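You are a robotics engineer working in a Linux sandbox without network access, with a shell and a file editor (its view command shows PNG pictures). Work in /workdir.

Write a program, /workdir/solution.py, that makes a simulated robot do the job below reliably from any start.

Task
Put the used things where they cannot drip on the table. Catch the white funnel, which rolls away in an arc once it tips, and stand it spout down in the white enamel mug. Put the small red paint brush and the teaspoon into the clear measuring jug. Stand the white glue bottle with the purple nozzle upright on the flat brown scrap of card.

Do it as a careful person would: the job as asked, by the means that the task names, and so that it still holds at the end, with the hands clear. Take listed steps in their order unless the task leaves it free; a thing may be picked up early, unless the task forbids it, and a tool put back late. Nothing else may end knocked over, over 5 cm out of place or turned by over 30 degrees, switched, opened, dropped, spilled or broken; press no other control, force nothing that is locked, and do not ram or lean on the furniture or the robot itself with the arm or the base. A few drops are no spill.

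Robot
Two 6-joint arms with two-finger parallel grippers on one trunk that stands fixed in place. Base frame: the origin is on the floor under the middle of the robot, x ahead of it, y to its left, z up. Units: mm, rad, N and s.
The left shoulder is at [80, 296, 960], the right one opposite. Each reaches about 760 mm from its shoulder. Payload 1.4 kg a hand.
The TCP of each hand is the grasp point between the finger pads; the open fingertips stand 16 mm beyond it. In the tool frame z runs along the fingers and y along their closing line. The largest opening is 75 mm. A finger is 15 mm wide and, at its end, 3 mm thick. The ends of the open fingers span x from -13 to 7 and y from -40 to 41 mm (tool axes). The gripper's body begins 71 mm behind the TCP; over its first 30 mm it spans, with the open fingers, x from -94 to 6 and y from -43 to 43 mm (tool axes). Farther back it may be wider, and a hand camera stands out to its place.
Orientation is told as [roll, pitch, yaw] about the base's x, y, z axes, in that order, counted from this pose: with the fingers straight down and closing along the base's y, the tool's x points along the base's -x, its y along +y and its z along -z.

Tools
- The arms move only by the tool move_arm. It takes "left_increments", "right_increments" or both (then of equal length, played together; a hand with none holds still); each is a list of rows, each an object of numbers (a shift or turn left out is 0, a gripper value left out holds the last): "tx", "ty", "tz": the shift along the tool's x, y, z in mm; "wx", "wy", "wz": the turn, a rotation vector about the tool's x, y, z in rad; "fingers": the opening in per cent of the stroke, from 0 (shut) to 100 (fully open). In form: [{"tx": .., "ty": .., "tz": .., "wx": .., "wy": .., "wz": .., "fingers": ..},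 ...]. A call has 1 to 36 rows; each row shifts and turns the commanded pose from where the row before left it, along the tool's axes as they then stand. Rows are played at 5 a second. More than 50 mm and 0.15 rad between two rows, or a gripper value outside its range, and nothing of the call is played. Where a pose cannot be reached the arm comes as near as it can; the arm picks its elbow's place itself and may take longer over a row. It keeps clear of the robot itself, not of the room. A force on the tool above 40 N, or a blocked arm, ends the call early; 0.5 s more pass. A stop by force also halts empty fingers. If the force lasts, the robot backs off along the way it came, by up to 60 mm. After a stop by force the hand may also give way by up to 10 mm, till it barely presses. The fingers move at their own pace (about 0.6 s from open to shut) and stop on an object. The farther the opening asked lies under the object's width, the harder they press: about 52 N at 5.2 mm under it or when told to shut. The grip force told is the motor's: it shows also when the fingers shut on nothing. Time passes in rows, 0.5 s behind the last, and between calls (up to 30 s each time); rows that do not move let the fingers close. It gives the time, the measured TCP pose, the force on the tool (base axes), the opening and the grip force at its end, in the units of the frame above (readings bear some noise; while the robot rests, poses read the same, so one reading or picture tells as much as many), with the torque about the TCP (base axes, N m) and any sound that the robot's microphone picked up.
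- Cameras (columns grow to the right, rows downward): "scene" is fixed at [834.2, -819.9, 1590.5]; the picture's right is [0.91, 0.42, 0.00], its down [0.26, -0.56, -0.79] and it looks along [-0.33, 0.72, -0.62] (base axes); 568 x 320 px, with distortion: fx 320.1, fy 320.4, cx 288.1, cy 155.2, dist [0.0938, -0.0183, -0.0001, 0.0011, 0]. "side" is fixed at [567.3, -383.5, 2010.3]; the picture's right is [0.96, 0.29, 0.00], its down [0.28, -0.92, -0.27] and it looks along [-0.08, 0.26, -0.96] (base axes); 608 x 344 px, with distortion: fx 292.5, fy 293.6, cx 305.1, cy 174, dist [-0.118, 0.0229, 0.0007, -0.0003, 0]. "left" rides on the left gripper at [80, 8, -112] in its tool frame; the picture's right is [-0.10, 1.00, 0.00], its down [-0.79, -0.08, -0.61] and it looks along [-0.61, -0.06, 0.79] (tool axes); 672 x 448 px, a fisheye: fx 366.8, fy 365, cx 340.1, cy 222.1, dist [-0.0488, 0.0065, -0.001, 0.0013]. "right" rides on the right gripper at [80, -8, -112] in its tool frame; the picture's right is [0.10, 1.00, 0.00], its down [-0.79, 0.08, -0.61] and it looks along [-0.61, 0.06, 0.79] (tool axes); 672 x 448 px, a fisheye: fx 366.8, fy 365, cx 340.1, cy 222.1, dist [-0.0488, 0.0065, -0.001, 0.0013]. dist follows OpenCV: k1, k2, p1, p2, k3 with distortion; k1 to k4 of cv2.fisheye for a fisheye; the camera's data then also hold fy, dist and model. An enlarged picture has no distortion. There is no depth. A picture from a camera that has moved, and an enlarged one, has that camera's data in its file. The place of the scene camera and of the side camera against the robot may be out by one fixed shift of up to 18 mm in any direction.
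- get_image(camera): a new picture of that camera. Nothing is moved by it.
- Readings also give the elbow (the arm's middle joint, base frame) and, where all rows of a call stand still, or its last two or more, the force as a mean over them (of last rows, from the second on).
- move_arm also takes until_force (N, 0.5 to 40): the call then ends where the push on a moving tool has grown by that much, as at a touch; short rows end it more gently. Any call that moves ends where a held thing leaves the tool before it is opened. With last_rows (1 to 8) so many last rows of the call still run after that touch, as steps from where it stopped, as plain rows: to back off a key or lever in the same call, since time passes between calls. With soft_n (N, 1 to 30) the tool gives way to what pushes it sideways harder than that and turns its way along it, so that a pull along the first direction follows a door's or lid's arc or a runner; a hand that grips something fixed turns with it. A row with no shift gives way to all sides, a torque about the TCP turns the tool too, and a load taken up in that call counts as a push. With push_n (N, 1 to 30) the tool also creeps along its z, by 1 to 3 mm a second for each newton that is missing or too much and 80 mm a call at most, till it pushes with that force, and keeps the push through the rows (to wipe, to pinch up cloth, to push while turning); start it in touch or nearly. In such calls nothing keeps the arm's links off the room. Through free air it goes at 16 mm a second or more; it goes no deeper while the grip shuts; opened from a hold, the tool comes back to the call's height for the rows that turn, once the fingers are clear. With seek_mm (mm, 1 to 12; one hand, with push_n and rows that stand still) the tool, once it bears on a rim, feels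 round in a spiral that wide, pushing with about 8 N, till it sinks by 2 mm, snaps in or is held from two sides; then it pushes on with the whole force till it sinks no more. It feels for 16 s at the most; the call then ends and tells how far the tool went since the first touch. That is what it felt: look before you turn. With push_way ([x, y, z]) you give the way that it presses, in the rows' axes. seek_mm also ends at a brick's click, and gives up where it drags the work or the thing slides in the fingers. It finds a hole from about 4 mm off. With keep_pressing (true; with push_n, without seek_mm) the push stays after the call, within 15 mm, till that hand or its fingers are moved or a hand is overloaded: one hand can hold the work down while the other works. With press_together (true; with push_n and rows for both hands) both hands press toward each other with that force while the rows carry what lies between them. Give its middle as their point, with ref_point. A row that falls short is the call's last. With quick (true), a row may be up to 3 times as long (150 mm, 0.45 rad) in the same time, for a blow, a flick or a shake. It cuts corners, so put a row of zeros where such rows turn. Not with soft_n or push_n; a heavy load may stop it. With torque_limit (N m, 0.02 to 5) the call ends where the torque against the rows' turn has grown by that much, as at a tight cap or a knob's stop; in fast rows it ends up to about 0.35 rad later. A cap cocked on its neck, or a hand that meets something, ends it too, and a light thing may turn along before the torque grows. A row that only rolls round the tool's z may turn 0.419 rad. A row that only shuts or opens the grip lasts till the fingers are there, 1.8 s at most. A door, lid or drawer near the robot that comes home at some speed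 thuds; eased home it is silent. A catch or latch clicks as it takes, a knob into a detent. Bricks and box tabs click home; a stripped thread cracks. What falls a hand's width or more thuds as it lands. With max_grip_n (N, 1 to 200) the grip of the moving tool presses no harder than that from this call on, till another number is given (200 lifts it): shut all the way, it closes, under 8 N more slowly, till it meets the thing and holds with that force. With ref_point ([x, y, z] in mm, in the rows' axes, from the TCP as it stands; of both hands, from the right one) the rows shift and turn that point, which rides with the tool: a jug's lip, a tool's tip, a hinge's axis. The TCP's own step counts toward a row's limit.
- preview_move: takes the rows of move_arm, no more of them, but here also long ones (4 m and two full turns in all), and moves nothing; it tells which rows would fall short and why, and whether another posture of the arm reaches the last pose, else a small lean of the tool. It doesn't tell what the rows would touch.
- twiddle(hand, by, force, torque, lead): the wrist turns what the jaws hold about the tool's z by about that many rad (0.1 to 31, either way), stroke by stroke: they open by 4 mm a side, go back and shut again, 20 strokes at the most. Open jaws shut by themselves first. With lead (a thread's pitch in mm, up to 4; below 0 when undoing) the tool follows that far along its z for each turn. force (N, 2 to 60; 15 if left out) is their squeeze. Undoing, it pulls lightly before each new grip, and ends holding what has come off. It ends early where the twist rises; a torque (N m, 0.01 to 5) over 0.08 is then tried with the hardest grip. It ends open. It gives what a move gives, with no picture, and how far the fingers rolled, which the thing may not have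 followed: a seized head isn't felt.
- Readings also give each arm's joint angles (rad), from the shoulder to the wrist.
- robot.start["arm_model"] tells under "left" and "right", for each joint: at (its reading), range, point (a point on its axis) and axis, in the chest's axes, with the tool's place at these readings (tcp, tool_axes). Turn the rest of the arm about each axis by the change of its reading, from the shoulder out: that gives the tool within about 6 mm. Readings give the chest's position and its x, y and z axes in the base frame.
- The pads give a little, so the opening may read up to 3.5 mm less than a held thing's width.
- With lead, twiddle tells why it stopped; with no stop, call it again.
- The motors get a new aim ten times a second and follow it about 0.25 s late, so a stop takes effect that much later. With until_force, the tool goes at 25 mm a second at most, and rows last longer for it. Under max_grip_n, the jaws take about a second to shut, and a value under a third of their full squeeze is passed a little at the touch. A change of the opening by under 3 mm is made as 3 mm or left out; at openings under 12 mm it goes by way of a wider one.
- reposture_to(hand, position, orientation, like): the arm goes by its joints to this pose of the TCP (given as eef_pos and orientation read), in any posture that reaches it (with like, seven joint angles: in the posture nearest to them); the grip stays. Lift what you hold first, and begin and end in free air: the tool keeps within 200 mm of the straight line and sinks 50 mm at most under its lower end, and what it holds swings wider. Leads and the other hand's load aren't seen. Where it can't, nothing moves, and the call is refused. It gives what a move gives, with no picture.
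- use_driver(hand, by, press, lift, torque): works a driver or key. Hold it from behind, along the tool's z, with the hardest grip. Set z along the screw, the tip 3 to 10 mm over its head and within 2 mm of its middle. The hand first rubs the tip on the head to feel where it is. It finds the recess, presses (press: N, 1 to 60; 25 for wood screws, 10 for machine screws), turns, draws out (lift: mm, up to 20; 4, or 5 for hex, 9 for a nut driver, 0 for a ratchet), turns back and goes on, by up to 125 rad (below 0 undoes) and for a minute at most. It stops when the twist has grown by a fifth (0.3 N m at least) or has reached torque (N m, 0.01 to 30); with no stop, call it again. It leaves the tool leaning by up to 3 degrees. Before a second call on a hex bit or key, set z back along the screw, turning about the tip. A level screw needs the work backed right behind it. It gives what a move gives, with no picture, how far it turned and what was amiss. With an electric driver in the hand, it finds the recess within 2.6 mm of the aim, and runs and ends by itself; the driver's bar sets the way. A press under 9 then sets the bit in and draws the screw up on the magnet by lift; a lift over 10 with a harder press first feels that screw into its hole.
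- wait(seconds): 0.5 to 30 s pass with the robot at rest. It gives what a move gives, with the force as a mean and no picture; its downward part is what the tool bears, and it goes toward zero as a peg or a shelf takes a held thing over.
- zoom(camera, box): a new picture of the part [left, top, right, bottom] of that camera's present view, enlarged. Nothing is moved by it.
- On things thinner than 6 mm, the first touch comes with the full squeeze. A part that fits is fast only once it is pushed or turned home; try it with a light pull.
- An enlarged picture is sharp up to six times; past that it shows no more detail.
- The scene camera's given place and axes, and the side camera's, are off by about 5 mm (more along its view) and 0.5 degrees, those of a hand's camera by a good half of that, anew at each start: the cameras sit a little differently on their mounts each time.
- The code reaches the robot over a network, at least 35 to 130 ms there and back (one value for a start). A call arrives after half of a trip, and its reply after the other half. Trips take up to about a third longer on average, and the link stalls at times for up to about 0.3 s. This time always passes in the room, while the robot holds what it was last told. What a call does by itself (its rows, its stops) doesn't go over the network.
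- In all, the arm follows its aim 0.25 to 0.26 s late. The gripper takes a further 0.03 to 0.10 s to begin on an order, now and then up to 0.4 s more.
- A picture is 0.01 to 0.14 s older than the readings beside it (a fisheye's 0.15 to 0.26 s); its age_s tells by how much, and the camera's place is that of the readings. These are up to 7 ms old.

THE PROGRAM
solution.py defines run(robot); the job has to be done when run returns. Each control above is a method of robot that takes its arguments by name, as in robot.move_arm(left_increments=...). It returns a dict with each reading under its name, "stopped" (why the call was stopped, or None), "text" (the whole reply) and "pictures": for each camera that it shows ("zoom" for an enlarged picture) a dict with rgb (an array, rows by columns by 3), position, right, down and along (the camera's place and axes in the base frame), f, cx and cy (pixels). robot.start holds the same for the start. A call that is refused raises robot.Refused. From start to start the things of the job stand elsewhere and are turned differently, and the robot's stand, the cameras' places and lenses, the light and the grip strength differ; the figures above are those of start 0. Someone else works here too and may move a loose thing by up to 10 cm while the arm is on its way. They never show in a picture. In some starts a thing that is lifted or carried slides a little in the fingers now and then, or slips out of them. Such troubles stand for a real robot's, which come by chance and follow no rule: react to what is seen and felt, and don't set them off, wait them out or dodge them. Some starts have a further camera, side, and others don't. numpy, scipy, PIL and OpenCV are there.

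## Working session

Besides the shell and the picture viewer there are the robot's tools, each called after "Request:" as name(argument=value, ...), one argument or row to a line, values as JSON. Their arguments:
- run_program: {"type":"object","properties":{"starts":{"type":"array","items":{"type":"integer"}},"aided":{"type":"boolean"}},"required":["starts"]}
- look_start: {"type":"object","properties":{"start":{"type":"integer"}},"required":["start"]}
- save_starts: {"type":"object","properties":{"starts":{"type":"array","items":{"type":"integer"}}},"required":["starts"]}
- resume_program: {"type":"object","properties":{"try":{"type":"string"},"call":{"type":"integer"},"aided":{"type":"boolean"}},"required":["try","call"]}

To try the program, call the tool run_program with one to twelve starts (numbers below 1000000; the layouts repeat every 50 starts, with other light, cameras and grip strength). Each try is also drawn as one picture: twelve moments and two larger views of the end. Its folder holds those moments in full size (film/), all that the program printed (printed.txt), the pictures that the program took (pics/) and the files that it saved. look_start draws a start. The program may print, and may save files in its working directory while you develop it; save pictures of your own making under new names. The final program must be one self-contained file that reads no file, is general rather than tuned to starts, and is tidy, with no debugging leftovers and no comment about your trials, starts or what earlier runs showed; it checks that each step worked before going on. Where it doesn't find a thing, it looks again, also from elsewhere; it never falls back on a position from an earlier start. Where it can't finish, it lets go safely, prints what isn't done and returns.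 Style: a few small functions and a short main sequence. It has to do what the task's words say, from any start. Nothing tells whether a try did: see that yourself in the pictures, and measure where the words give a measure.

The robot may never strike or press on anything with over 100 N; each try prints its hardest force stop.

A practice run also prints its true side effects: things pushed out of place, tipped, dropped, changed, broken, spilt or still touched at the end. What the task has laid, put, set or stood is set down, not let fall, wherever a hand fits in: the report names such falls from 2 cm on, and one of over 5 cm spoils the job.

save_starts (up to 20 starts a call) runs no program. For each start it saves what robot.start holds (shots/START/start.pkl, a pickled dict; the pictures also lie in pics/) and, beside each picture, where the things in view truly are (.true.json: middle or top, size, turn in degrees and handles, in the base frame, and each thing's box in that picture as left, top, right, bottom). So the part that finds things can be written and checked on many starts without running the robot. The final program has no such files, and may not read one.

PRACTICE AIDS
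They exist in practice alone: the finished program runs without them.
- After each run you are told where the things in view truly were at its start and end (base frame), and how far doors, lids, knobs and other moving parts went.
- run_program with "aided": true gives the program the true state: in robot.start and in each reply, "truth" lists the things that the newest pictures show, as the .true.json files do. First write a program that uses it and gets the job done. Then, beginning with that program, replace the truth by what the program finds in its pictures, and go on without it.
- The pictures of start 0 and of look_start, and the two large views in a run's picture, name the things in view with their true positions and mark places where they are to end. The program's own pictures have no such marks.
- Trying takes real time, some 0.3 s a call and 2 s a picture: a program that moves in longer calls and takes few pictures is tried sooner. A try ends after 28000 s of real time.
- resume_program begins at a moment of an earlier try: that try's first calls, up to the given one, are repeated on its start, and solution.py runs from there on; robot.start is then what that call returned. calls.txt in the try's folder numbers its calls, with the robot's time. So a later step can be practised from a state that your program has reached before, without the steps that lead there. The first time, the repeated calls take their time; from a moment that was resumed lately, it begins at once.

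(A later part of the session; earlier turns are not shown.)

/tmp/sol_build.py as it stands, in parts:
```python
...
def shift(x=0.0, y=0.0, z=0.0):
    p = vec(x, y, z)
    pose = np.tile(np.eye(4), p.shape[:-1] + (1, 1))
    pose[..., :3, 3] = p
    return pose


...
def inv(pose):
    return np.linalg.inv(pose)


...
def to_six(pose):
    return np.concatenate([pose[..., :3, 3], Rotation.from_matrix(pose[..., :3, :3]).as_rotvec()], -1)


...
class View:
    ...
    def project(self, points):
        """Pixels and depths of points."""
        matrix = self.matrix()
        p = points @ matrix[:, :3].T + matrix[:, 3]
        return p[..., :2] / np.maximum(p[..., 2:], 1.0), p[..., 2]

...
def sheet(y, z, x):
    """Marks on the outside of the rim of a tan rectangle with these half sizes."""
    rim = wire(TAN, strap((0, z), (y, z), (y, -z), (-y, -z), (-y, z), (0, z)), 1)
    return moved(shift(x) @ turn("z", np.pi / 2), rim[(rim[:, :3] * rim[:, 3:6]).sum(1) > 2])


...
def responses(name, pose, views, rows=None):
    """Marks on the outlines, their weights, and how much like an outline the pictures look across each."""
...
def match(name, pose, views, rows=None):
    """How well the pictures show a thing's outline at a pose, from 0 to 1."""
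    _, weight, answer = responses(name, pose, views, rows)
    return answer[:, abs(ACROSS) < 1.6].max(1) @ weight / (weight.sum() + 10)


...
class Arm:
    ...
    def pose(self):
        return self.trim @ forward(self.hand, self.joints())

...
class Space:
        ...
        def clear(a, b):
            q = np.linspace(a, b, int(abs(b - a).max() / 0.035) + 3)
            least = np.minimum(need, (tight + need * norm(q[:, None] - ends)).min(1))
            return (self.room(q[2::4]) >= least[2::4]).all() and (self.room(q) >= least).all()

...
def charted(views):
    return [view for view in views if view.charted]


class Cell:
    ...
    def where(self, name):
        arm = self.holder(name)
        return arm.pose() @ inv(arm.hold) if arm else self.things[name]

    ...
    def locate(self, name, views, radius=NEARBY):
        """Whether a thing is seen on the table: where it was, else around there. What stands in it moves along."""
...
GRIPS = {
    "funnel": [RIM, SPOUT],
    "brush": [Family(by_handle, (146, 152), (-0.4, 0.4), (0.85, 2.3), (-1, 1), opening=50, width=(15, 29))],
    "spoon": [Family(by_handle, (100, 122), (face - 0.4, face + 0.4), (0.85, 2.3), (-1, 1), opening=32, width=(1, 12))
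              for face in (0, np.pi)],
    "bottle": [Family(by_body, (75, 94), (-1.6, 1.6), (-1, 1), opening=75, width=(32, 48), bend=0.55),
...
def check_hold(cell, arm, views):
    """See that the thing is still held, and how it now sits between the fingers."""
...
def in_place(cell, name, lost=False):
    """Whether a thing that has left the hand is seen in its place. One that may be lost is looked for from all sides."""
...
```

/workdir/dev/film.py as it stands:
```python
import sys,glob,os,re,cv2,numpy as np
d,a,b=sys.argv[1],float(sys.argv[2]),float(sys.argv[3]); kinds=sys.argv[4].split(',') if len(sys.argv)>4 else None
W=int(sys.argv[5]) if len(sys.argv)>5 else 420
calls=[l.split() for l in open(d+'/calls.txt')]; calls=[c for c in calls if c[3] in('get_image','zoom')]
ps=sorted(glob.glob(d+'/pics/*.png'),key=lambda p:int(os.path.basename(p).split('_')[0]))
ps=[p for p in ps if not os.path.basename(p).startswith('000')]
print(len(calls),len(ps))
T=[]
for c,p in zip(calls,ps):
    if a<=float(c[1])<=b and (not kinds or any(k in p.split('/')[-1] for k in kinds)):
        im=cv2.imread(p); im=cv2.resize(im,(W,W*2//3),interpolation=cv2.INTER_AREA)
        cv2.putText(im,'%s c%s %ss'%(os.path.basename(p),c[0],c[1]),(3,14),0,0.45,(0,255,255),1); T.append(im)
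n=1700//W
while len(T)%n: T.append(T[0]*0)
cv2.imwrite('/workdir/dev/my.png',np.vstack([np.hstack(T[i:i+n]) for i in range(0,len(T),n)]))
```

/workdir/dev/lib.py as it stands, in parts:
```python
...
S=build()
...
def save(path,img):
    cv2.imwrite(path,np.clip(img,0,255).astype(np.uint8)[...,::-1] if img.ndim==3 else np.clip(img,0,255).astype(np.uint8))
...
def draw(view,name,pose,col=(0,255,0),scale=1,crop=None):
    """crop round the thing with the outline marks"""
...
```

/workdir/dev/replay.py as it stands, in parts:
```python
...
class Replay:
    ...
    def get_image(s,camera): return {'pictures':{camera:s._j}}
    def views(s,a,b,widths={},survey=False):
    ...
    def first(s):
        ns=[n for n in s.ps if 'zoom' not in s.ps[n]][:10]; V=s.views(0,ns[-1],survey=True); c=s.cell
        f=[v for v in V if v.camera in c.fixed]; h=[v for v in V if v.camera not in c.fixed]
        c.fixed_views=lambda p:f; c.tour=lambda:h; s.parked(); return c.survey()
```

View /workdir/dev/my.png

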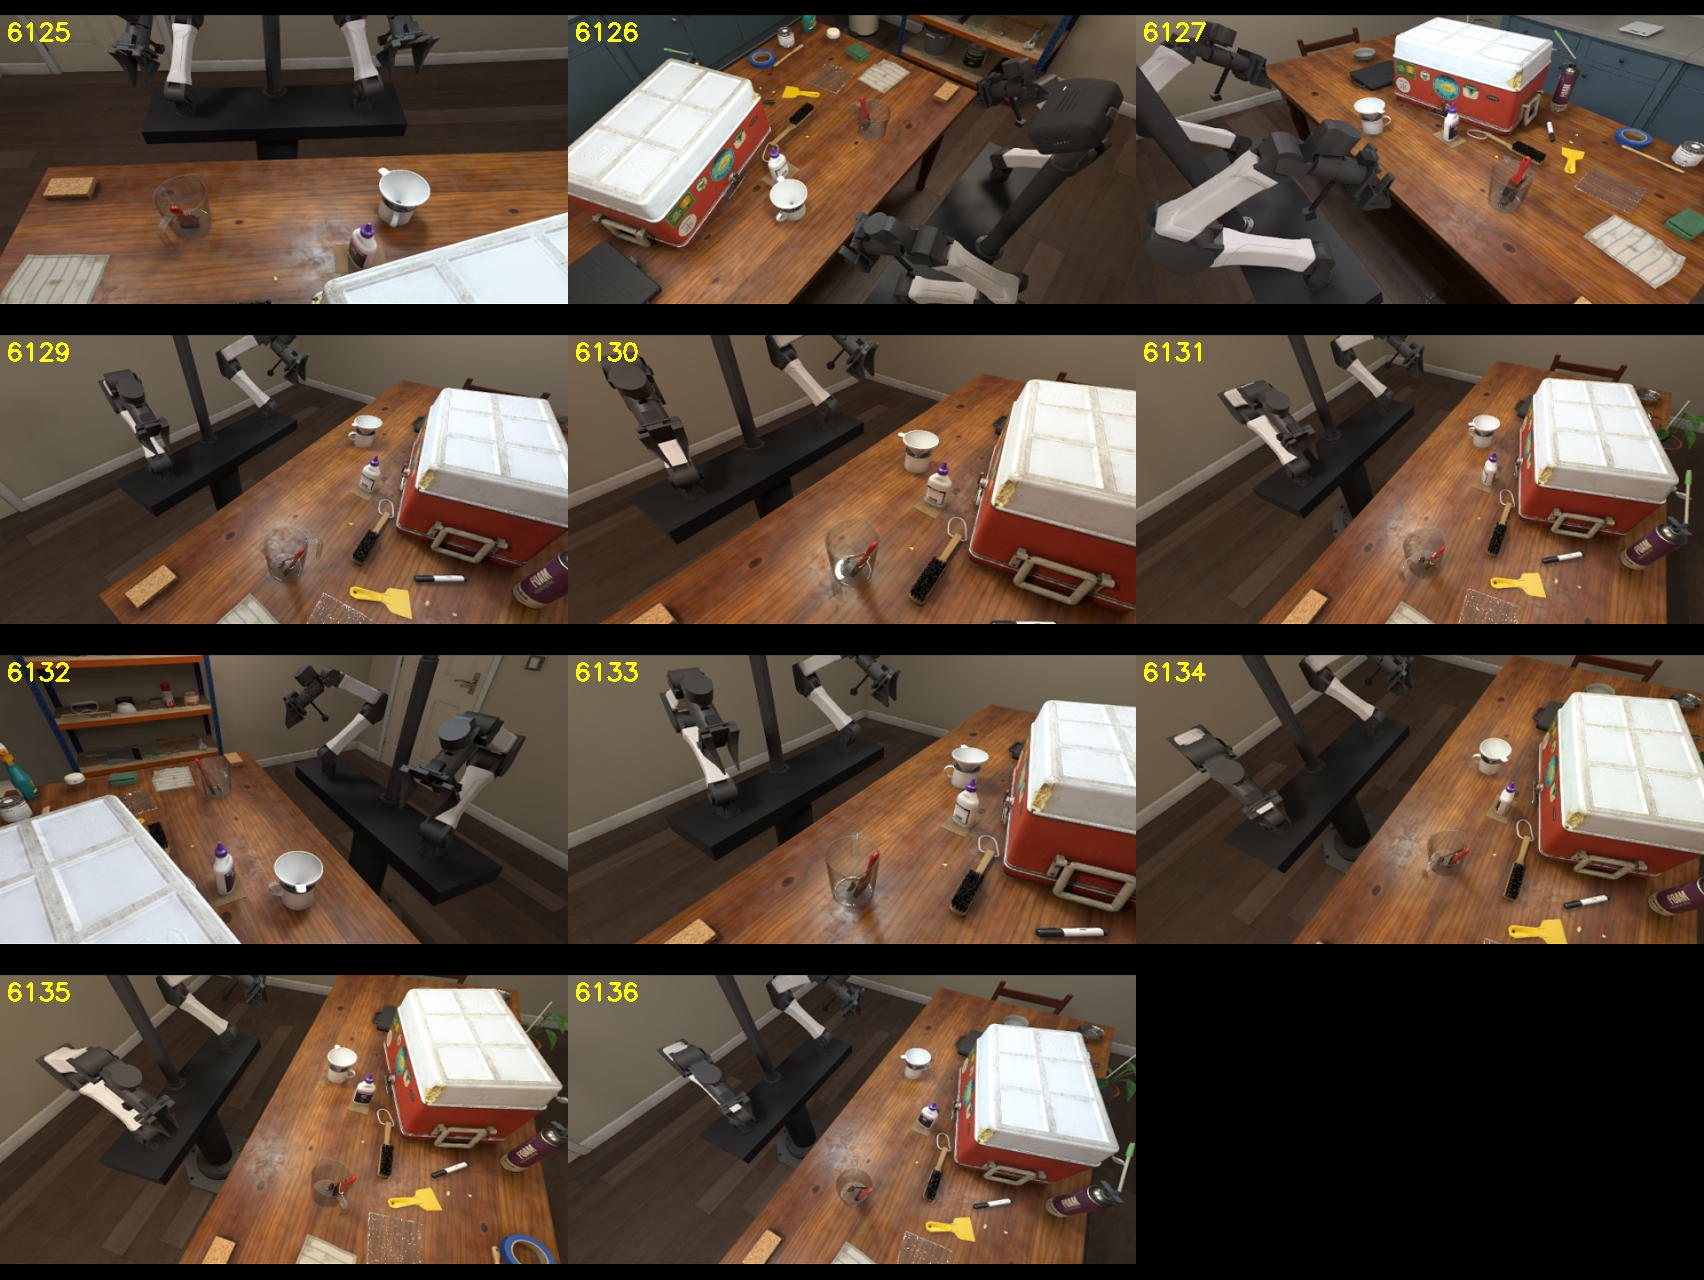

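Request:
run_program(
  starts=[6137,6138,6139,6140,6141,6142],
)

```text
start 6137: the program ran to its end; ended at 590 s after 588 calls; force stops 0; side effects: none; picture: runs/052_start6137/film.png
truly, at the start (base frame, mm): funnel middle [585.0, 114.0, 942.0], turned -62.0 degrees; enamel mug middle [620.0, 282.0, 920.0], turned -104.0 degrees; paint brush middle [460.0, -334.0, 887.0], turned -43.0 degrees; measuring jug middle [682.0, -376.0, 952.0], turned 3.0 degrees; teaspoon middle [533.0, -78.0, 887.0], turned -133.0 degrees; glue bottle middle [512.0, 319.0, 967.0], turned 71.0 degrees; scrap card middle [729.0, 140.0, 881.0], turned -90.0 degrees; sanding block middle [480.0, -600.0, 895.0], turned -90.0 degrees
truly, at the end (base frame, mm): funnel middle [615.0, 304.0, 946.0], turned 147.0 degrees; enamel mug middle [620.0, 282.0, 920.0], turned -104.0 degrees; paint brush middle [701.0, -373.0, 970.0], turned -179.0 degrees; measuring jug middle [681.0, -376.0, 952.0], turned 2.0 degrees; teaspoon middle [669.0, -386.0, 938.0], turned 162.0 degrees; glue bottle middle [733.0, 142.0, 970.0], turned -16.0 degrees; scrap card middle [729.0, 140.0, 881.0], turned -90.0 degrees; sanding block middle [480.0, -600.0, 895.0], turned -90.0 degrees
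truly, parts that move: cooler latch turns from 0 (shut) to 90 (open) degrees: -0 at the start, -0 to -0 on the way, -0 at the end; plain end carrying handle turns from 0 (shut) to 168 (open) degrees: -0 at the start, -0 to -0 on the way, -0 at the end; cooler lid turns from 0 (shut) to 100 (open) degrees: -0 at the start, -0 to -0 on the way, -0 at the end; drain end carrying handle turns from 0 (shut) to 168 (open) degrees: -0 at the start, -0 to -0 on the way, -0 at the end

start 6138: the program ran to its end; ended at 456 s after 407 calls; force stops 0; side effects: none; picture: runs/052_start6138/film.png
truly, at the start (base frame, mm): funnel middle [576.0, 60.0, 942.0], turned -137.0 degrees; enamel mug middle [567.0, 325.0, 920.0], turned -2.0 degrees; paint brush middle [431.0, -246.0, 887.0], turned -66.0 degrees; measuring jug middle [705.0, -151.0, 952.0], turned 89.0 degrees; teaspoon middle [437.0, -72.0, 887.0], turned -73.0 degrees; glue bottle middle [451.0, 462.0, 967.0], turned -129.0 degrees; scrap card middle [729.0, 190.0, 881.0], turned -90.0 degrees; sanding block middle [480.0, -550.0, 895.0], turned -90.0 degrees
truly, at the end (base frame, mm): funnel middle [548.0, 319.0, 946.0], turned -140.0 degrees; enamel mug middle [567.0, 325.0, 920.0], turned -3.0 degrees; paint brush middle [726.0, -175.0, 971.0], turned -177.0 degrees; measuring jug middle [688.0, -159.0, 952.0], turned 93.0 degrees; teaspoon middle [692.0, -172.0, 935.0], turned -129.0 degrees; glue bottle middle [732.0, 186.0, 970.0], turned 178.0 degrees; scrap card middle [729.0, 190.0, 881.0], turned -90.0 degrees; sanding block middle [480.0, -550.0, 895.0], turned -90.0 degrees
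truly, parts that move: cooler latch turns from 0 (shut) to 90 (open) degrees: -0 at the start, -0 to -0 on the way, -0 at the end; tool case clasp turns from 0 (shut) to 75 (open) degrees: 0 at the start, 0 to 0 on the way, 0 at the end; drain end carrying handle turns from 0 (shut) to 168 (open) degrees: -0 at the start, -0 to -0 on the way, -0 at the end; cooler lid turns from 0 (shut) to 100 (open) degrees: -0 at the start, -0 to -0 on the way, -0 at the end

start 6139: the program ran to its end; ended at 903 s after 696 calls; force stops 0; side effects: none; picture: runs/052_start6139/film.png
truly, at the start (base frame, mm): funnel middle [629.0, -148.0, 942.0], turned 112.0 degrees; enamel mug middle [510.0, 192.0, 920.0], turned -5.0 degrees; paint brush middle [434.0, -452.0, 887.0], turned -52.0 degrees; measuring jug middle [650.0, -354.0, 952.0], turned 3.0 degrees; teaspoon middle [497.0, -145.0, 887.0], turned 84.0 degrees; glue bottle middle [494.0, 282.0, 967.0], turned 11.0 degrees; scrap card middle [729.0, 40.0, 881.0], turned -90.0 degrees; sanding block middle [480.0, -700.0, 895.0], turned -90.0 degrees
truly, at the end (base frame, mm): funnel middle [485.0, 190.0, 946.0], turned -151.0 degrees; enamel mug middle [510.0, 192.0, 920.0], turned -5.0 degrees; paint brush middle [671.0, -355.0, 970.0], turned 179.0 degrees; measuring jug middle [650.0, -354.0, 952.0], turned 3.0 degrees; teaspoon middle [642.0, -353.0, 947.0], turned 179.0 degrees; glue bottle middle [727.0, 42.0, 970.0], turned 45.0 degrees; scrap card middle [729.0, 40.0, 881.0], turned -90.0 degrees
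truly, parts that move: cooler latch turns from 0 (shut) to 90 (open) degrees: -0 at the start, -0 to -0 on the way, -0 at the end; tool case clasp turns from 0 (shut) to 75 (open) degrees: 0 at the start, 0 to 0 on the way, 0 at the end; tool case lid turns from 0 (shut) to 105 (open) degrees: -0 at the start, -0 to -0 on the way, -0 at the end; plain end carrying handle turns from 0 (shut) to 168 (open) degrees: -0 at the start, -0 to -0 on the way, -0 at the end; drain end carrying handle turns from 0 (shut) to 168 (open) degrees: -0 at the start, -0 to -0 on the way, -0 at the end; cooler lid turns from 0 (shut) to 100 (open) degrees: -0 at the start, -0 to -0 on the way, -0 at the end
deliver brush - the right arm stopped: stopped in row 8 (right hand): the held thing left the tool; the commanded pose is now the measured one
deliver brush - the right arm stopped: stopped in row 7 (right hand): the held thing left the tool; the commanded pose is now the measured one
deliver bottle - the left arm stopped: stopped (left hand): the held thing left the tool; the commanded pose is now the measured one

start 6140: the program ran to its end; ended at 553 s after 575 calls; force stops 0; side effects: none; picture: runs/052_start6140/film.png
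truly, at the start (base frame, mm): funnel middle [429.0, 61.0, 942.0], turned -167.0 degrees; enamel mug middle [519.0, 230.0, 920.0], turned 130.0 degrees; paint brush middle [379.0, -446.0, 887.0], turned -55.0 degrees; measuring jug middle [666.0, -287.0, 952.0], turned 84.0 degrees; teaspoon middle [448.0, -146.0, 887.0], turned 15.0 degrees; glue bottle middle [380.0, 170.0, 967.0], turned 10.0 degrees; scrap card middle [679.0, 90.0, 881.0], turned -90.0 degrees; sanding block middle [430.0, -650.0, 895.0], turned -90.0 degrees
truly, at the end (base frame, mm): funnel middle [523.0, 209.0, 946.0], turned -120.0 degrees; enamel mug middle [519.0, 230.0, 920.0], turned 130.0 degrees; paint brush middle [701.0, -301.0, 970.0], turned -179.0 degrees; measuring jug middle [666.0, -287.0, 952.0], turned 84.0 degrees; teaspoon middle [676.0, -293.0, 949.0], turned 176.0 degrees; glue bottle middle [681.0, 95.0, 970.0], turned 1.0 degrees; scrap card middle [679.0, 90.0, 881.0], turned -90.0 degrees; sanding block middle [430.0, -650.0, 895.0], turned -90.0 degrees
truly, parts that move: cooler latch turns from 0 (shut) to 90 (open) degrees: -0 at the start, -0 to -0 on the way, -0 at the end; tool case clasp turns from 0 (shut) to 75 (open) degrees: 0 at the start, 0 to 0 on the way, 0 at the end; tool case lid turns from 0 (shut) to 105 (open) degrees: -0 at the start, -0 to -0 on the way, -0 at the end; plain end carrying handle turns from 0 (shut) to 168 (open) degrees: -0 at the start, -0 to -0 on the way, -0 at the end; cooler lid turns from 0 (shut) to 100 (open) degrees: -0 at the start, -0 to -0 on the way, -0 at the end; drain end carrying handle turns from 0 (shut) to 168 (open) degrees: -0 at the start, -0 to -0 on the way, -0 at the end

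start 6141: the program ran to its end; ended at 538 s after 476 calls; force stops 0; side effects: none; picture: runs/052_start6141/film.png
truly, at the start (base frame, mm): funnel middle [602.0, 156.0, 942.0], turned -153.0 degrees; enamel mug middle [635.0, 372.0, 920.0], turned -132.0 degrees; paint brush middle [440.0, -249.0, 887.0], turned -105.0 degrees; measuring jug middle [682.0, -351.0, 952.0], turned -168.0 degrees; teaspoon middle [597.0, -50.0, 887.0], turned -144.0 degrees; glue bottle middle [432.0, 238.0, 967.0], turned 91.0 degrees; scrap card middle [729.0, 140.0, 881.0], turned -90.0 degrees; sanding block middle [480.0, -600.0, 895.0], turned -90.0 degrees
truly, at the end (base frame, mm): funnel middle [636.0, 379.0, 946.0], turned -138.0 degrees; enamel mug middle [635.0, 372.0, 920.0], turned -132.0 degrees; paint brush middle [733.0, -360.0, 970.0], turned 158.0 degrees; measuring jug middle [681.0, -352.0, 952.0], turned -168.0 degrees; teaspoon middle [700.0, -340.0, 934.0], turned -173.0 degrees; glue bottle middle [729.0, 142.0, 970.0], turned 59.0 degrees; scrap card middle [729.0, 140.0, 881.0], turned -90.0 degrees; sanding block middle [480.0, -600.0, 895.0], turned -90.0 degrees
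truly, parts that move: cooler latch turns from 0 (shut) to 90 (open) degrees: -0 at the start, -0 to -0 on the way, -0 at the end; tool case clasp turns from 0 (shut) to 75 (open) degrees: 0 at the start, 0 to 0 on the way, 0 at the end; plain end carrying handle turns from 0 (shut) to 168 (open) degrees: -0 at the start, -0 to -0 on the way, -0 at the end; cooler lid turns from 0 (shut) to 100 (open) degrees: -0 at the start, -0 to -0 on the way, -0 at the end; tool case lid turns from 0 (shut) to 105 (open) degrees: -0 at the start, -0 to -0 on the way, -0 at the end; drain end carrying handle turns from 0 (shut) to 168 (open) degrees: -0 at the start, -0 to -0 on the way, -0 at the end

start 6142: the program ran to its end; ended at 553 s after 567 calls; force stops 0; side effects: none; picture: runs/052_start6142/film.png
truly, at the start (base frame, mm): funnel middle [574.0, 51.0, 942.0], turned -12.0 degrees; enamel mug middle [574.0, 206.0, 920.0], turned 74.0 degrees; paint brush middle [440.0, -459.0, 887.0], turned -38.0 degrees; measuring jug middle [715.0, -397.0, 952.0], turned -127.0 degrees; teaspoon middle [511.0, -176.0, 887.0], turned -30.0 degrees; glue bottle middle [411.0, 308.0, 967.0], turned 136.0 degrees; scrap card middle [729.0, 40.0, 881.0], turned -90.0 degrees; sanding block middle [480.0, -700.0, 895.0], turned -90.0 degrees
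truly, at the end (base frame, mm): funnel middle [577.0, 199.0, 946.0], turned 31.0 degrees; enamel mug middle [574.0, 206.0, 920.0], turned 74.0 degrees; paint brush middle [759.0, -389.0, 970.0], turned 178.0 degrees; measuring jug middle [715.0, -397.0, 952.0], turned -127.0 degrees; teaspoon middle [727.0, -379.0, 932.0], turned -129.0 degrees; glue bottle middle [718.0, 48.0, 970.0], turned 161.0 degrees; scrap card middle [729.0, 40.0, 881.0], turned -90.0 degrees
truly, parts that move: cooler latch turns from 0 (shut) to 90 (open) degrees: -0 at the start, -0 to -0 on the way, -0 at the end; tool case clasp turns from 0 (shut) to 75 (open) degrees: 0 at the start, 0 to 0 on the way, 0 at the end; tool case lid turns from 0 (shut) to 105 (open) degrees: -0 at the start, -0 to -0 on the way, -0 at the end; plain end carrying handle turns from 0 (shut) to 168 (open) degrees: -0 at the start, -0 to -0 on the way, -0 at the end; cooler lid turns from 0 (shut) to 100 (open) degrees: -0 at the start, -0 to -0 on the way, -0 at the end; drain end carrying handle turns from 0 (shut) to 168 (open) degrees: -0 at the start, -0 to -0 on the way, -0 at the end
```

```bash
cd /workdir && awk '{print $1,$2,$4}' runs/052_start6138/calls.txt | awk 'BEGIN{p=""}{k=substr($3,1,1); if(k=="m"||k=="r"){printf "%s ",$2} else if(p=="m"){printf "|c%s| ",$1}; p=(k=="r")?"m":k}' | fold -w 220 | sed -n 3,6p; python3 dev/film.py runs/052_start6138 205 385 right 280
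```

```text
171| 236.8 238.0 239.2 240.2 242.2 243.4 |c183| 252.8 256.0 257.4 |c192| 261.6 262.8 264.6 266.8 268.9 270.3 271.5 272.5 273.7 275.7 280.3 |c210| 299.6 305.4 |c234| 310.0 |c241| 314.1 315.3 316.5 317.7 318.7 320.6 321.8 
|c254| 328.7 333.0 334.2 335.4 |c264| 339.8 341.5 344.0 345.8 347.3 348.4 349.5 350.9 352.9 357.5 |c281| 379.1 381.9 |c321| 386.6 |c328| 390.5 391.7 392.9 394.1 395.4 396.9 397.7 398.6 399.4 400.2 401.0 401.8 |c346| 407.
0 407.9 408.8 409.8 410.7 411.6 412.5 413.3 414.1 414.9 415.8 416.7 417.5 418.4 419.2 420.0 420.8 421.6 |c370| 425.5 426.3 427.1 427.9 428.8 |c382| 435.1 435.9 436.7 437.5 438.2 439.1 439.9 440.7 441.5 443.7 444.9 446.9 
449.8 453.4 |c402| 187 187
```

View /workdir/dev/my.png

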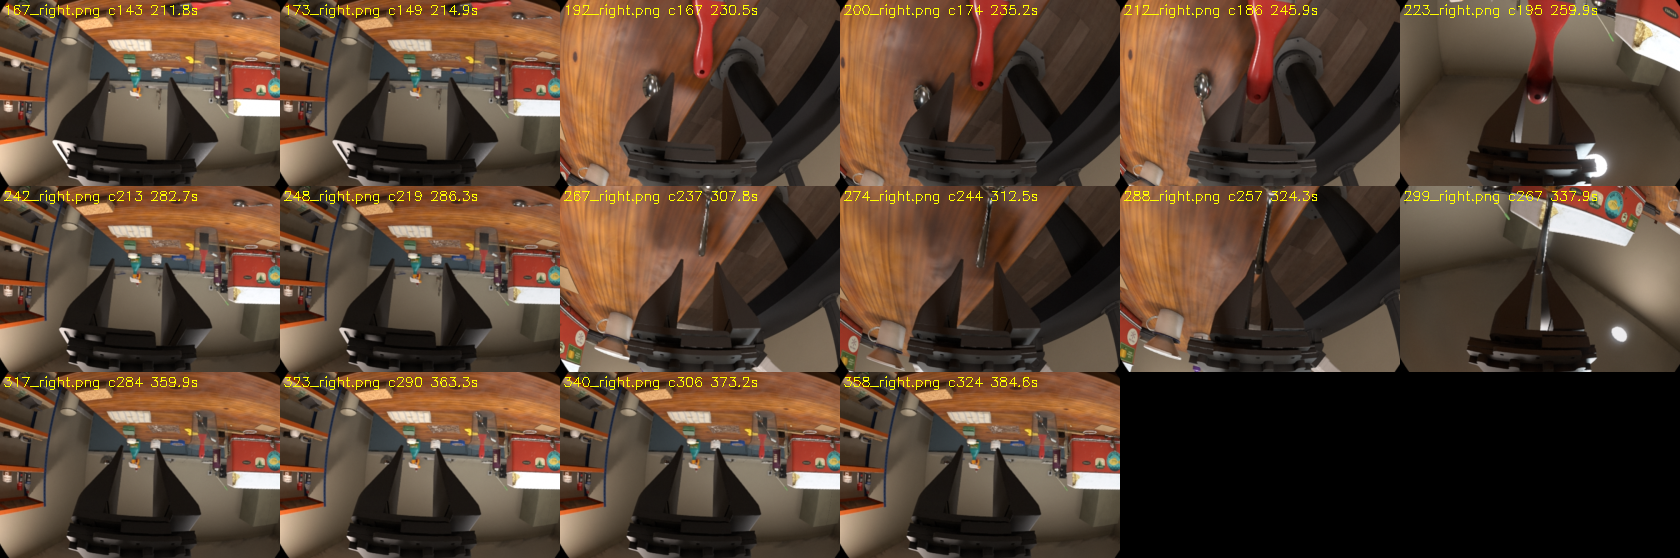

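Request:
save_starts(
  starts=[6138],
)

```text
shots/6138: start.pkl, pics/000_scene.true.json, pics/000_right.true.json, pics/000_left.true.json, pics/000_side.true.json
```

```bash
cd /workdir/dev && cat > t_6138.py <<'EOF'
from replay import *
r=Replay('052_start6138'); c=r.cell; V=r.first()
c.locate('jug',V); print(c.things['jug'][:3,3]); out=[]
for lo,hi,w in((146,163,75),(192,198,24),(210,215,75),(216,231,75),(264,270,7),(281,286,75),(287,302,75)):
    V=r.views(lo,hi,{'right':w}); old=c.things['jug']; ok=c.locate('jug',V)
    print(lo,ok,c.things['jug'][:2,3],round(match('jug',c.things['jug'],charted(V)),2),'tcp',c.arms['right'].pose()[:3,3],c.arms['right'].pose()[:3,2])
    if lo in(192,210,264,281):
        v=max([v for v in V if v.camera=='scene'],key=lambda v:responses('jug',c.things['jug'],[v])[1].sum())
        p=v.project((c.things['jug'][:3,3]+[0,0,150])[None])[0][0]; M=np.array([[1.3,0,210-1.3*p[0]],[0,1.3,210-1.3*p[1]]])
        out.append(cv2.warpAffine(v.rgb,M,(420,420),flags=cv2.INTER_CUBIC))
save('/workdir/dev/my.png',sheet(out,4))
EOF
OMP_NUM_THREADS=1 python3 t_6138.py
```

```text
[ 700.48 -168.56  880.  ]
146 True [ 700.09 -168.26] 0.54 tcp [ 235.67 -341.1  1127.18] [ 0.73 -0.17 -0.66]
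192 True [ 698.79 -169.21] 0.51 tcp [ 693.37 -165.86 1201.66] [ 1.   -0.   -0.04]
210 True [ 700.31 -168.18] 0.53 tcp [ 236.46 -340.79 1127.57] [ 0.73 -0.18 -0.66]
216 True [ 700.27 -168.17] 0.53 tcp [ 235.78 -341.5  1128.27] [ 0.73 -0.18 -0.66]
264 True [ 699.   -168.56] 0.52 tcp [ 684.74 -149.25 1172.38] [ 0.73  0.67 -0.1 ]
281 True [ 683.74 -175.86] 0.53 tcp [ 235.42 -340.51 1128.4 ] [ 0.74 -0.18 -0.65]
287 True [ 683.74 -175.85] 0.53 tcp [ 235.1  -340.52 1128.04] [ 0.74 -0.18 -0.65]
```

View /workdir/dev/my.png

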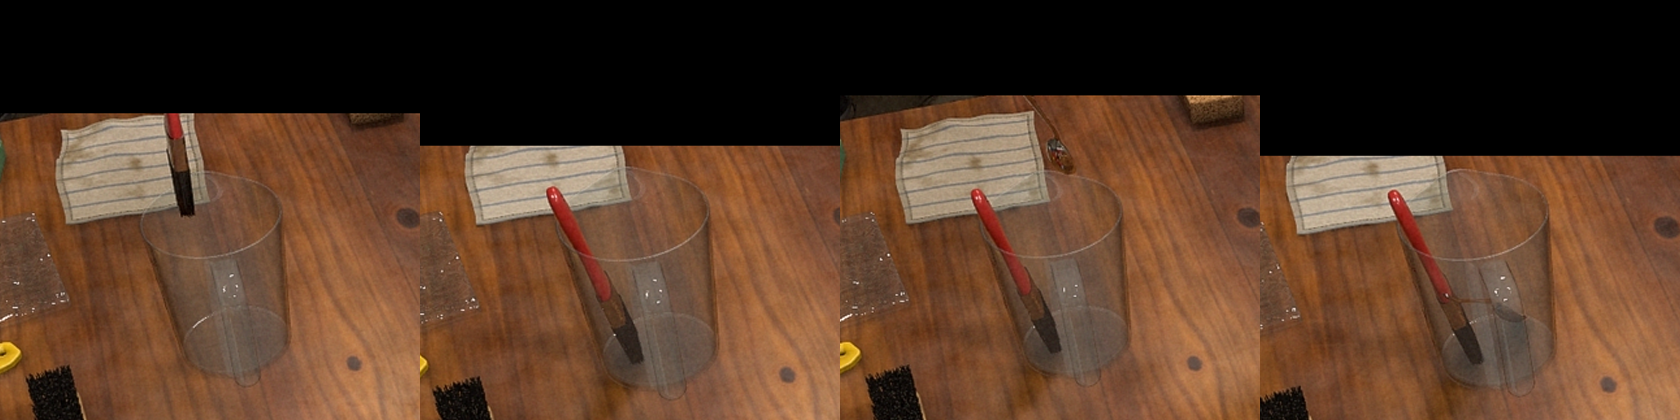

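```bash
cd /workdir/dev && cat > t_6138b.py <<'EOF'
from replay import *
r=Replay('052_start6138'); c=r.cell; V=r.first()
c.locate('jug',V); V=r.views(216,231); c.locate('spoon',V)
c.look=lambda *a:V
S.in_place(c,'brush'); c.done={'brush'}
a=c.arms['right']; V=r.views(241,246,{'right':32}); c.locate('spoon',V)
a.thing,a.hold,a.grip='spoon',inv(c.things['spoon'])@a.pose()@shift(z=22),GRIPS['spoon'][0]
F=[]; f0=S.fit
def fit_(*x,**k):
    F.append(f0(*x,**k)); return F[-1]
S.fit=fit_; out=[]
for lo,hi in((254,259),(264,270)):
    V=r.views(lo,hi,{'right':7}); F.clear(); old=a.hold; print([(v.camera,v.charted) for v in V],to_six(a.trim))
    S.check_hold(c,a,V); print(np.array([f.match for f in F]),to_six(inv(a.hold)@old),'hold',a.hold[:3,3],a.hold[:3,2])
    for f in F: print('    %.2f'%f.match,to_six(inv(a.pose())@f.pose@old))
    o=[]
    for v in V:
        if responses('spoon',c.where('spoon'),[v])[1].sum()>3: o.append(draw(v,'spoon',c.where('spoon'),crop=400)[0])
    out+=(o+[np.zeros((400,400,3))]*4)[:4]
save('/workdir/dev/my.png',sheet(out,4))
pickle.dump((c.things,c.fixtures,{h:(x.reply,x.offset,x.trim,x.hold) for h,x in c.arms.items()}),open('/tmp/s6138.pkl','wb'))
EOF
OMP_NUM_THREADS=1 python3 t_6138b.py
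```

```text
[('left', True), ('right', True), ('side', True), ('scene', True)] [11.24 -9.59 -4.84 -0.01 -0.01 -0.  ]
[0.68 0.69] [ 3.54 -1.39  2.03  0.   -0.    0.  ] hold [ 11.45  -0.86 118.24] [-0.97 -0.01  0.23]
    0.68 [ 3.54 -1.39  2.03  0.   -0.    0.  ]
    0.69 [ 4.18 -1.09  3.93  0.01  0.02 -0.  ]
[('left', True), ('right', False), ('side', True), ('scene', True), ('scene', True)] [11.24 -9.59 -4.84 -0.01 -0.01 -0.  ]
[0.24 0.25 0.38 0.42 0.41 0.41 0.35 0.41] [ 0.  0.  0. -0.  0.  0.] hold [ 11.45  -0.86 118.24] [-0.97 -0.01  0.23]
    0.24 [ 0.33  8.18 -6.67 -0.    0.   -0.  ]
    0.25 [ 1.22  8.12 -7.   -0.    0.   -0.  ]
    0.38 [ 1.4  -1.69 -0.08  0.01  0.02  0.02]
    0.42 [11.59 -1.45 -1.37  0.02  0.07  0.02]
    0.41 [ 3.94 -1.18  2.61  0.02  0.09  0.01]
    0.41 [-0.26 -0.2  -0.47  0.   -0.27  0.01]
    0.35 [ 2.8  -0.58  4.68  0.01  0.19 -0.01]
    0.41 [ 1.23 -0.68 -2.55 -0.   -0.29  0.02]
```

View /workdir/dev/my.png

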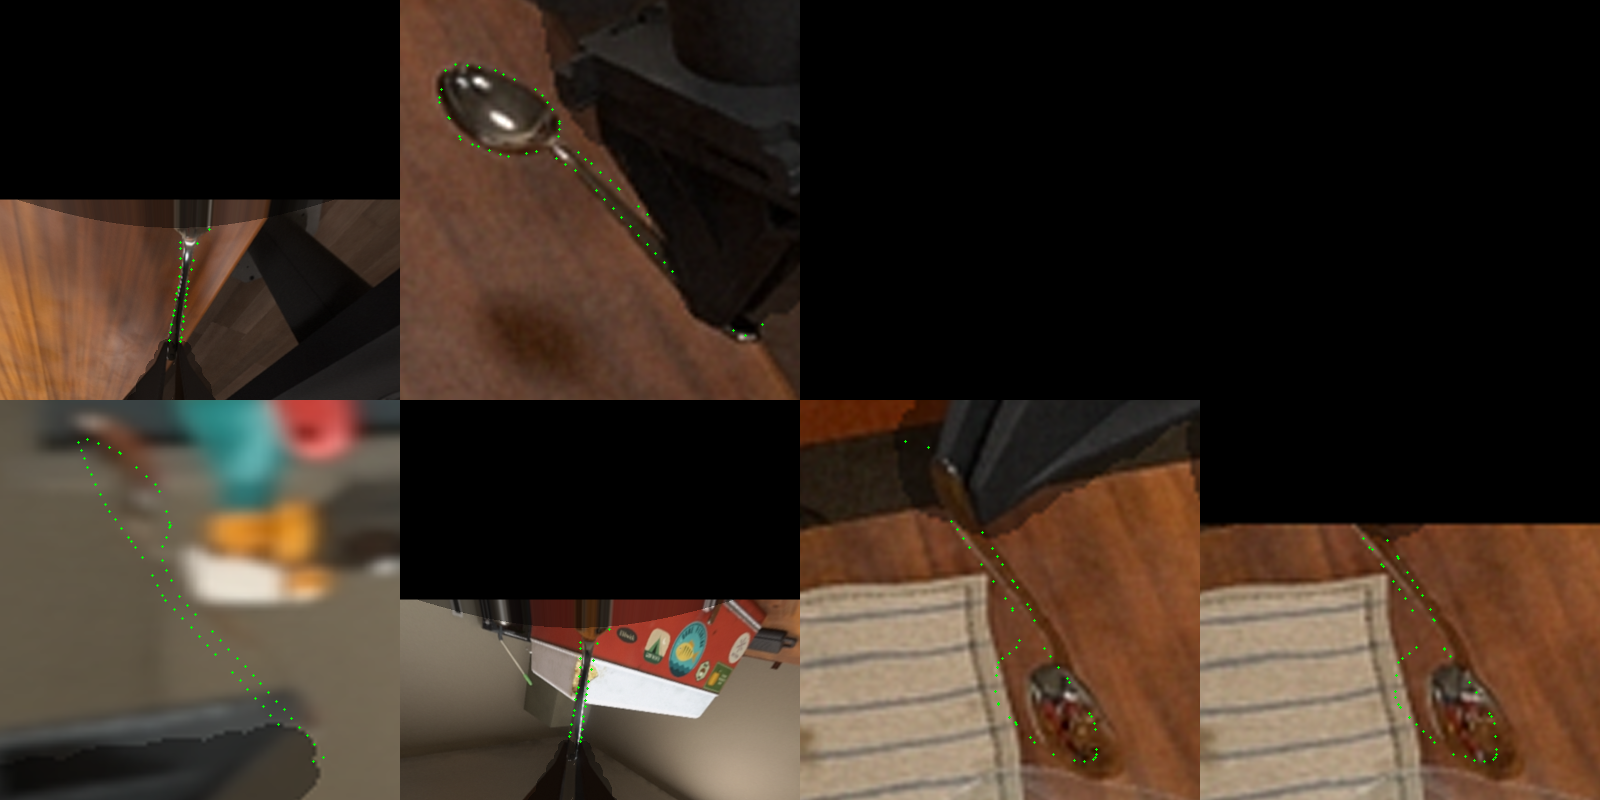

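```bash
cd /workdir && cp solution.py /tmp/solution_050.py && cp -r src /tmp/src_050 && cat > solution.py <<'EOF'
import numpy as np
def run(robot):
    s=robot.start
    print(s['t'],s['right_eef_pos'],s['right_orientation'],s['right_grip_width'])
    for c in ('scene','side'):
        p=robot.get_image(camera=c)['pictures'][c]; d=np.array([680,-170,1000])-p['position']
        u=p['cx']+p['f']*(d@p['right'])/(d@p['along']); v=p['cy']+p['f']*(d@p['down'])/(d@p['along'])
        robot.zoom(camera=c,box=[u-70,v-45,u+70,v+45])
EOF
```

```text
(no output)
```

Request:
resume_program(
  try="052_start6138",
  call=276,
)

```text
start 6138: the program ran to its end; ended at 349 s after 4 calls; force stops 0; side effects: teaspoon is still touched; picture: runs/054_start6138/film.png
truly, at the start (base frame, mm): funnel middle [576.0, 60.0, 942.0], turned -137.0 degrees; enamel mug middle [567.0, 325.0, 920.0], turned -2.0 degrees; paint brush middle [431.0, -246.0, 887.0], turned -66.0 degrees; measuring jug middle [705.0, -151.0, 952.0], turned 89.0 degrees; teaspoon middle [437.0, -72.0, 887.0], turned -73.0 degrees; glue bottle middle [451.0, 462.0, 967.0], turned -129.0 degrees; scrap card middle [729.0, 190.0, 881.0], turned -90.0 degrees; sanding block middle [480.0, -550.0, 895.0], turned -90.0 degrees
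truly, at the end (base frame, mm): funnel middle [548.0, 319.0, 946.0], turned -140.0 degrees; enamel mug middle [567.0, 325.0, 920.0], turned -3.0 degrees; paint brush middle [742.0, -171.0, 971.0], turned 179.0 degrees; measuring jug middle [705.0, -151.0, 952.0], turned 89.0 degrees; teaspoon middle [710.0, -164.0, 954.0], turned -135.0 degrees; glue bottle middle [451.0, 462.0, 967.0], turned -129.0 degrees; scrap card middle [729.0, 190.0, 881.0], turned -90.0 degrees; crumb of old foam middle [775.0, -10.0, 883.0], turned 30.0 degrees; bench brush middle [858.0, -15.0, 903.0], turned -86.0 degrees; plastic spreader middle [964.0, -188.0, 884.0], turned 28.0 degrees; clear zip bag middle [928.0, -345.0, 882.0]; hanging loop middle [834.0, 137.0, 883.0]; crumb of old foam middle [1065.0, -122.0, 884.0], turned -70.0 degrees; cotton rag middle [761.0, -500.0, 881.0], its own corners [[690.0, -400.0, 881.0], [677.0, -587.0, 882.0], [827.0, -592.0, 888.0], [837.0, -410.0, 883.0]], 95% lying open; marker pen middle [1063.0, -31.0, 889.0], turned -138.0 degrees; drain end carrying handle middle [1066.0, 77.0, 942.0], turned to -0.0 degrees (shut 0.0, open 168.0)
truly, parts that move: cooler latch turns from 0 (shut) to 90 (open) degrees: -0 at the start, -0 to -0 on the way, -0 at the end; drain end carrying handle turns from 0 (shut) to 168 (open) degrees: -0 at the start, -0 to -0 on the way, -0 at the end
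348.4 [724.8, -142.8, 1015.6] [-0.164, -1.236, 0.918] 7.8
```

Request:
resume_program(
  try="052_start6138",
  call=278,
)

```text
start 6138: the program ran to its end; ended at 351 s after 4 calls; force stops 0; side effects: none; picture: runs/055_start6138/film.png
truly, at the start (base frame, mm): funnel middle [576.0, 60.0, 942.0], turned -137.0 degrees; enamel mug middle [567.0, 325.0, 920.0], turned -2.0 degrees; paint brush middle [431.0, -246.0, 887.0], turned -66.0 degrees; measuring jug middle [705.0, -151.0, 952.0], turned 89.0 degrees; teaspoon middle [437.0, -72.0, 887.0], turned -73.0 degrees; glue bottle middle [451.0, 462.0, 967.0], turned -129.0 degrees; scrap card middle [729.0, 190.0, 881.0], turned -90.0 degrees; sanding block middle [480.0, -550.0, 895.0], turned -90.0 degrees
truly, at the end (base frame, mm): funnel middle [548.0, 319.0, 946.0], turned -140.0 degrees; enamel mug middle [567.0, 325.0, 920.0], turned -3.0 degrees; paint brush middle [742.0, -171.0, 971.0], turned 178.0 degrees; measuring jug middle [705.0, -151.0, 952.0], turned 89.0 degrees; teaspoon middle [709.0, -165.0, 935.0], turned -134.0 degrees; glue bottle middle [451.0, 462.0, 967.0], turned -129.0 degrees; scrap card middle [729.0, 190.0, 881.0], turned -90.0 degrees; crumb of old foam middle [775.0, -10.0, 883.0], turned 30.0 degrees; bench brush middle [858.0, -15.0, 903.0], turned -86.0 degrees; plastic spreader middle [964.0, -188.0, 884.0], turned 28.0 degrees; clear zip bag middle [928.0, -345.0, 882.0]; hanging loop middle [834.0, 137.0, 883.0]; crumb of old foam middle [1065.0, -122.0, 884.0], turned -70.0 degrees; cotton rag middle [761.0, -500.0, 881.0], its own corners [[690.0, -400.0, 881.0], [677.0, -587.0, 882.0], [827.0, -592.0, 888.0], [837.0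, -410.0, 883.0]], 95% lying open; marker pen middle [1063.0, -31.0, 889.0], turned -138.0 degrees; drain end carrying handle middle [1066.0, 77.0, 942.0], turned to -0.0 degrees (shut 0.0, open 168.0)
truly, parts that move: drain end carrying handle turns from 0 (shut) to 168 (open) degrees: -0 at the start, -0 to -0 on the way, -0 at the end
350.9 [725.2, -143.0, 1020.8] [-0.171, -1.241, 0.922] 31.9
```

```bash
cd /workdir && cp solution.py /tmp/peek.py && cp /tmp/solution_050.py solution.py && ls -d runs/05*6138 && python3 - <<'EOF'
import glob,cv2,numpy as np
T=[[cv2.resize(cv2.imread(p),(700,450)) for p in sorted(glob.glob(d+'/pics/*zoom.png'))] for d in sorted(glob.glob('/workdir/runs/05[3-9]_start6138')) if glob.glob(d+'/pics/*zoom.png')]
cv2.imwrite('/workdir/dev/my.png',np.vstack([np.hstack(t) for t in T]))
EOF
```

```text
runs/052_start6138
runs/054_start6138
runs/055_start6138
```

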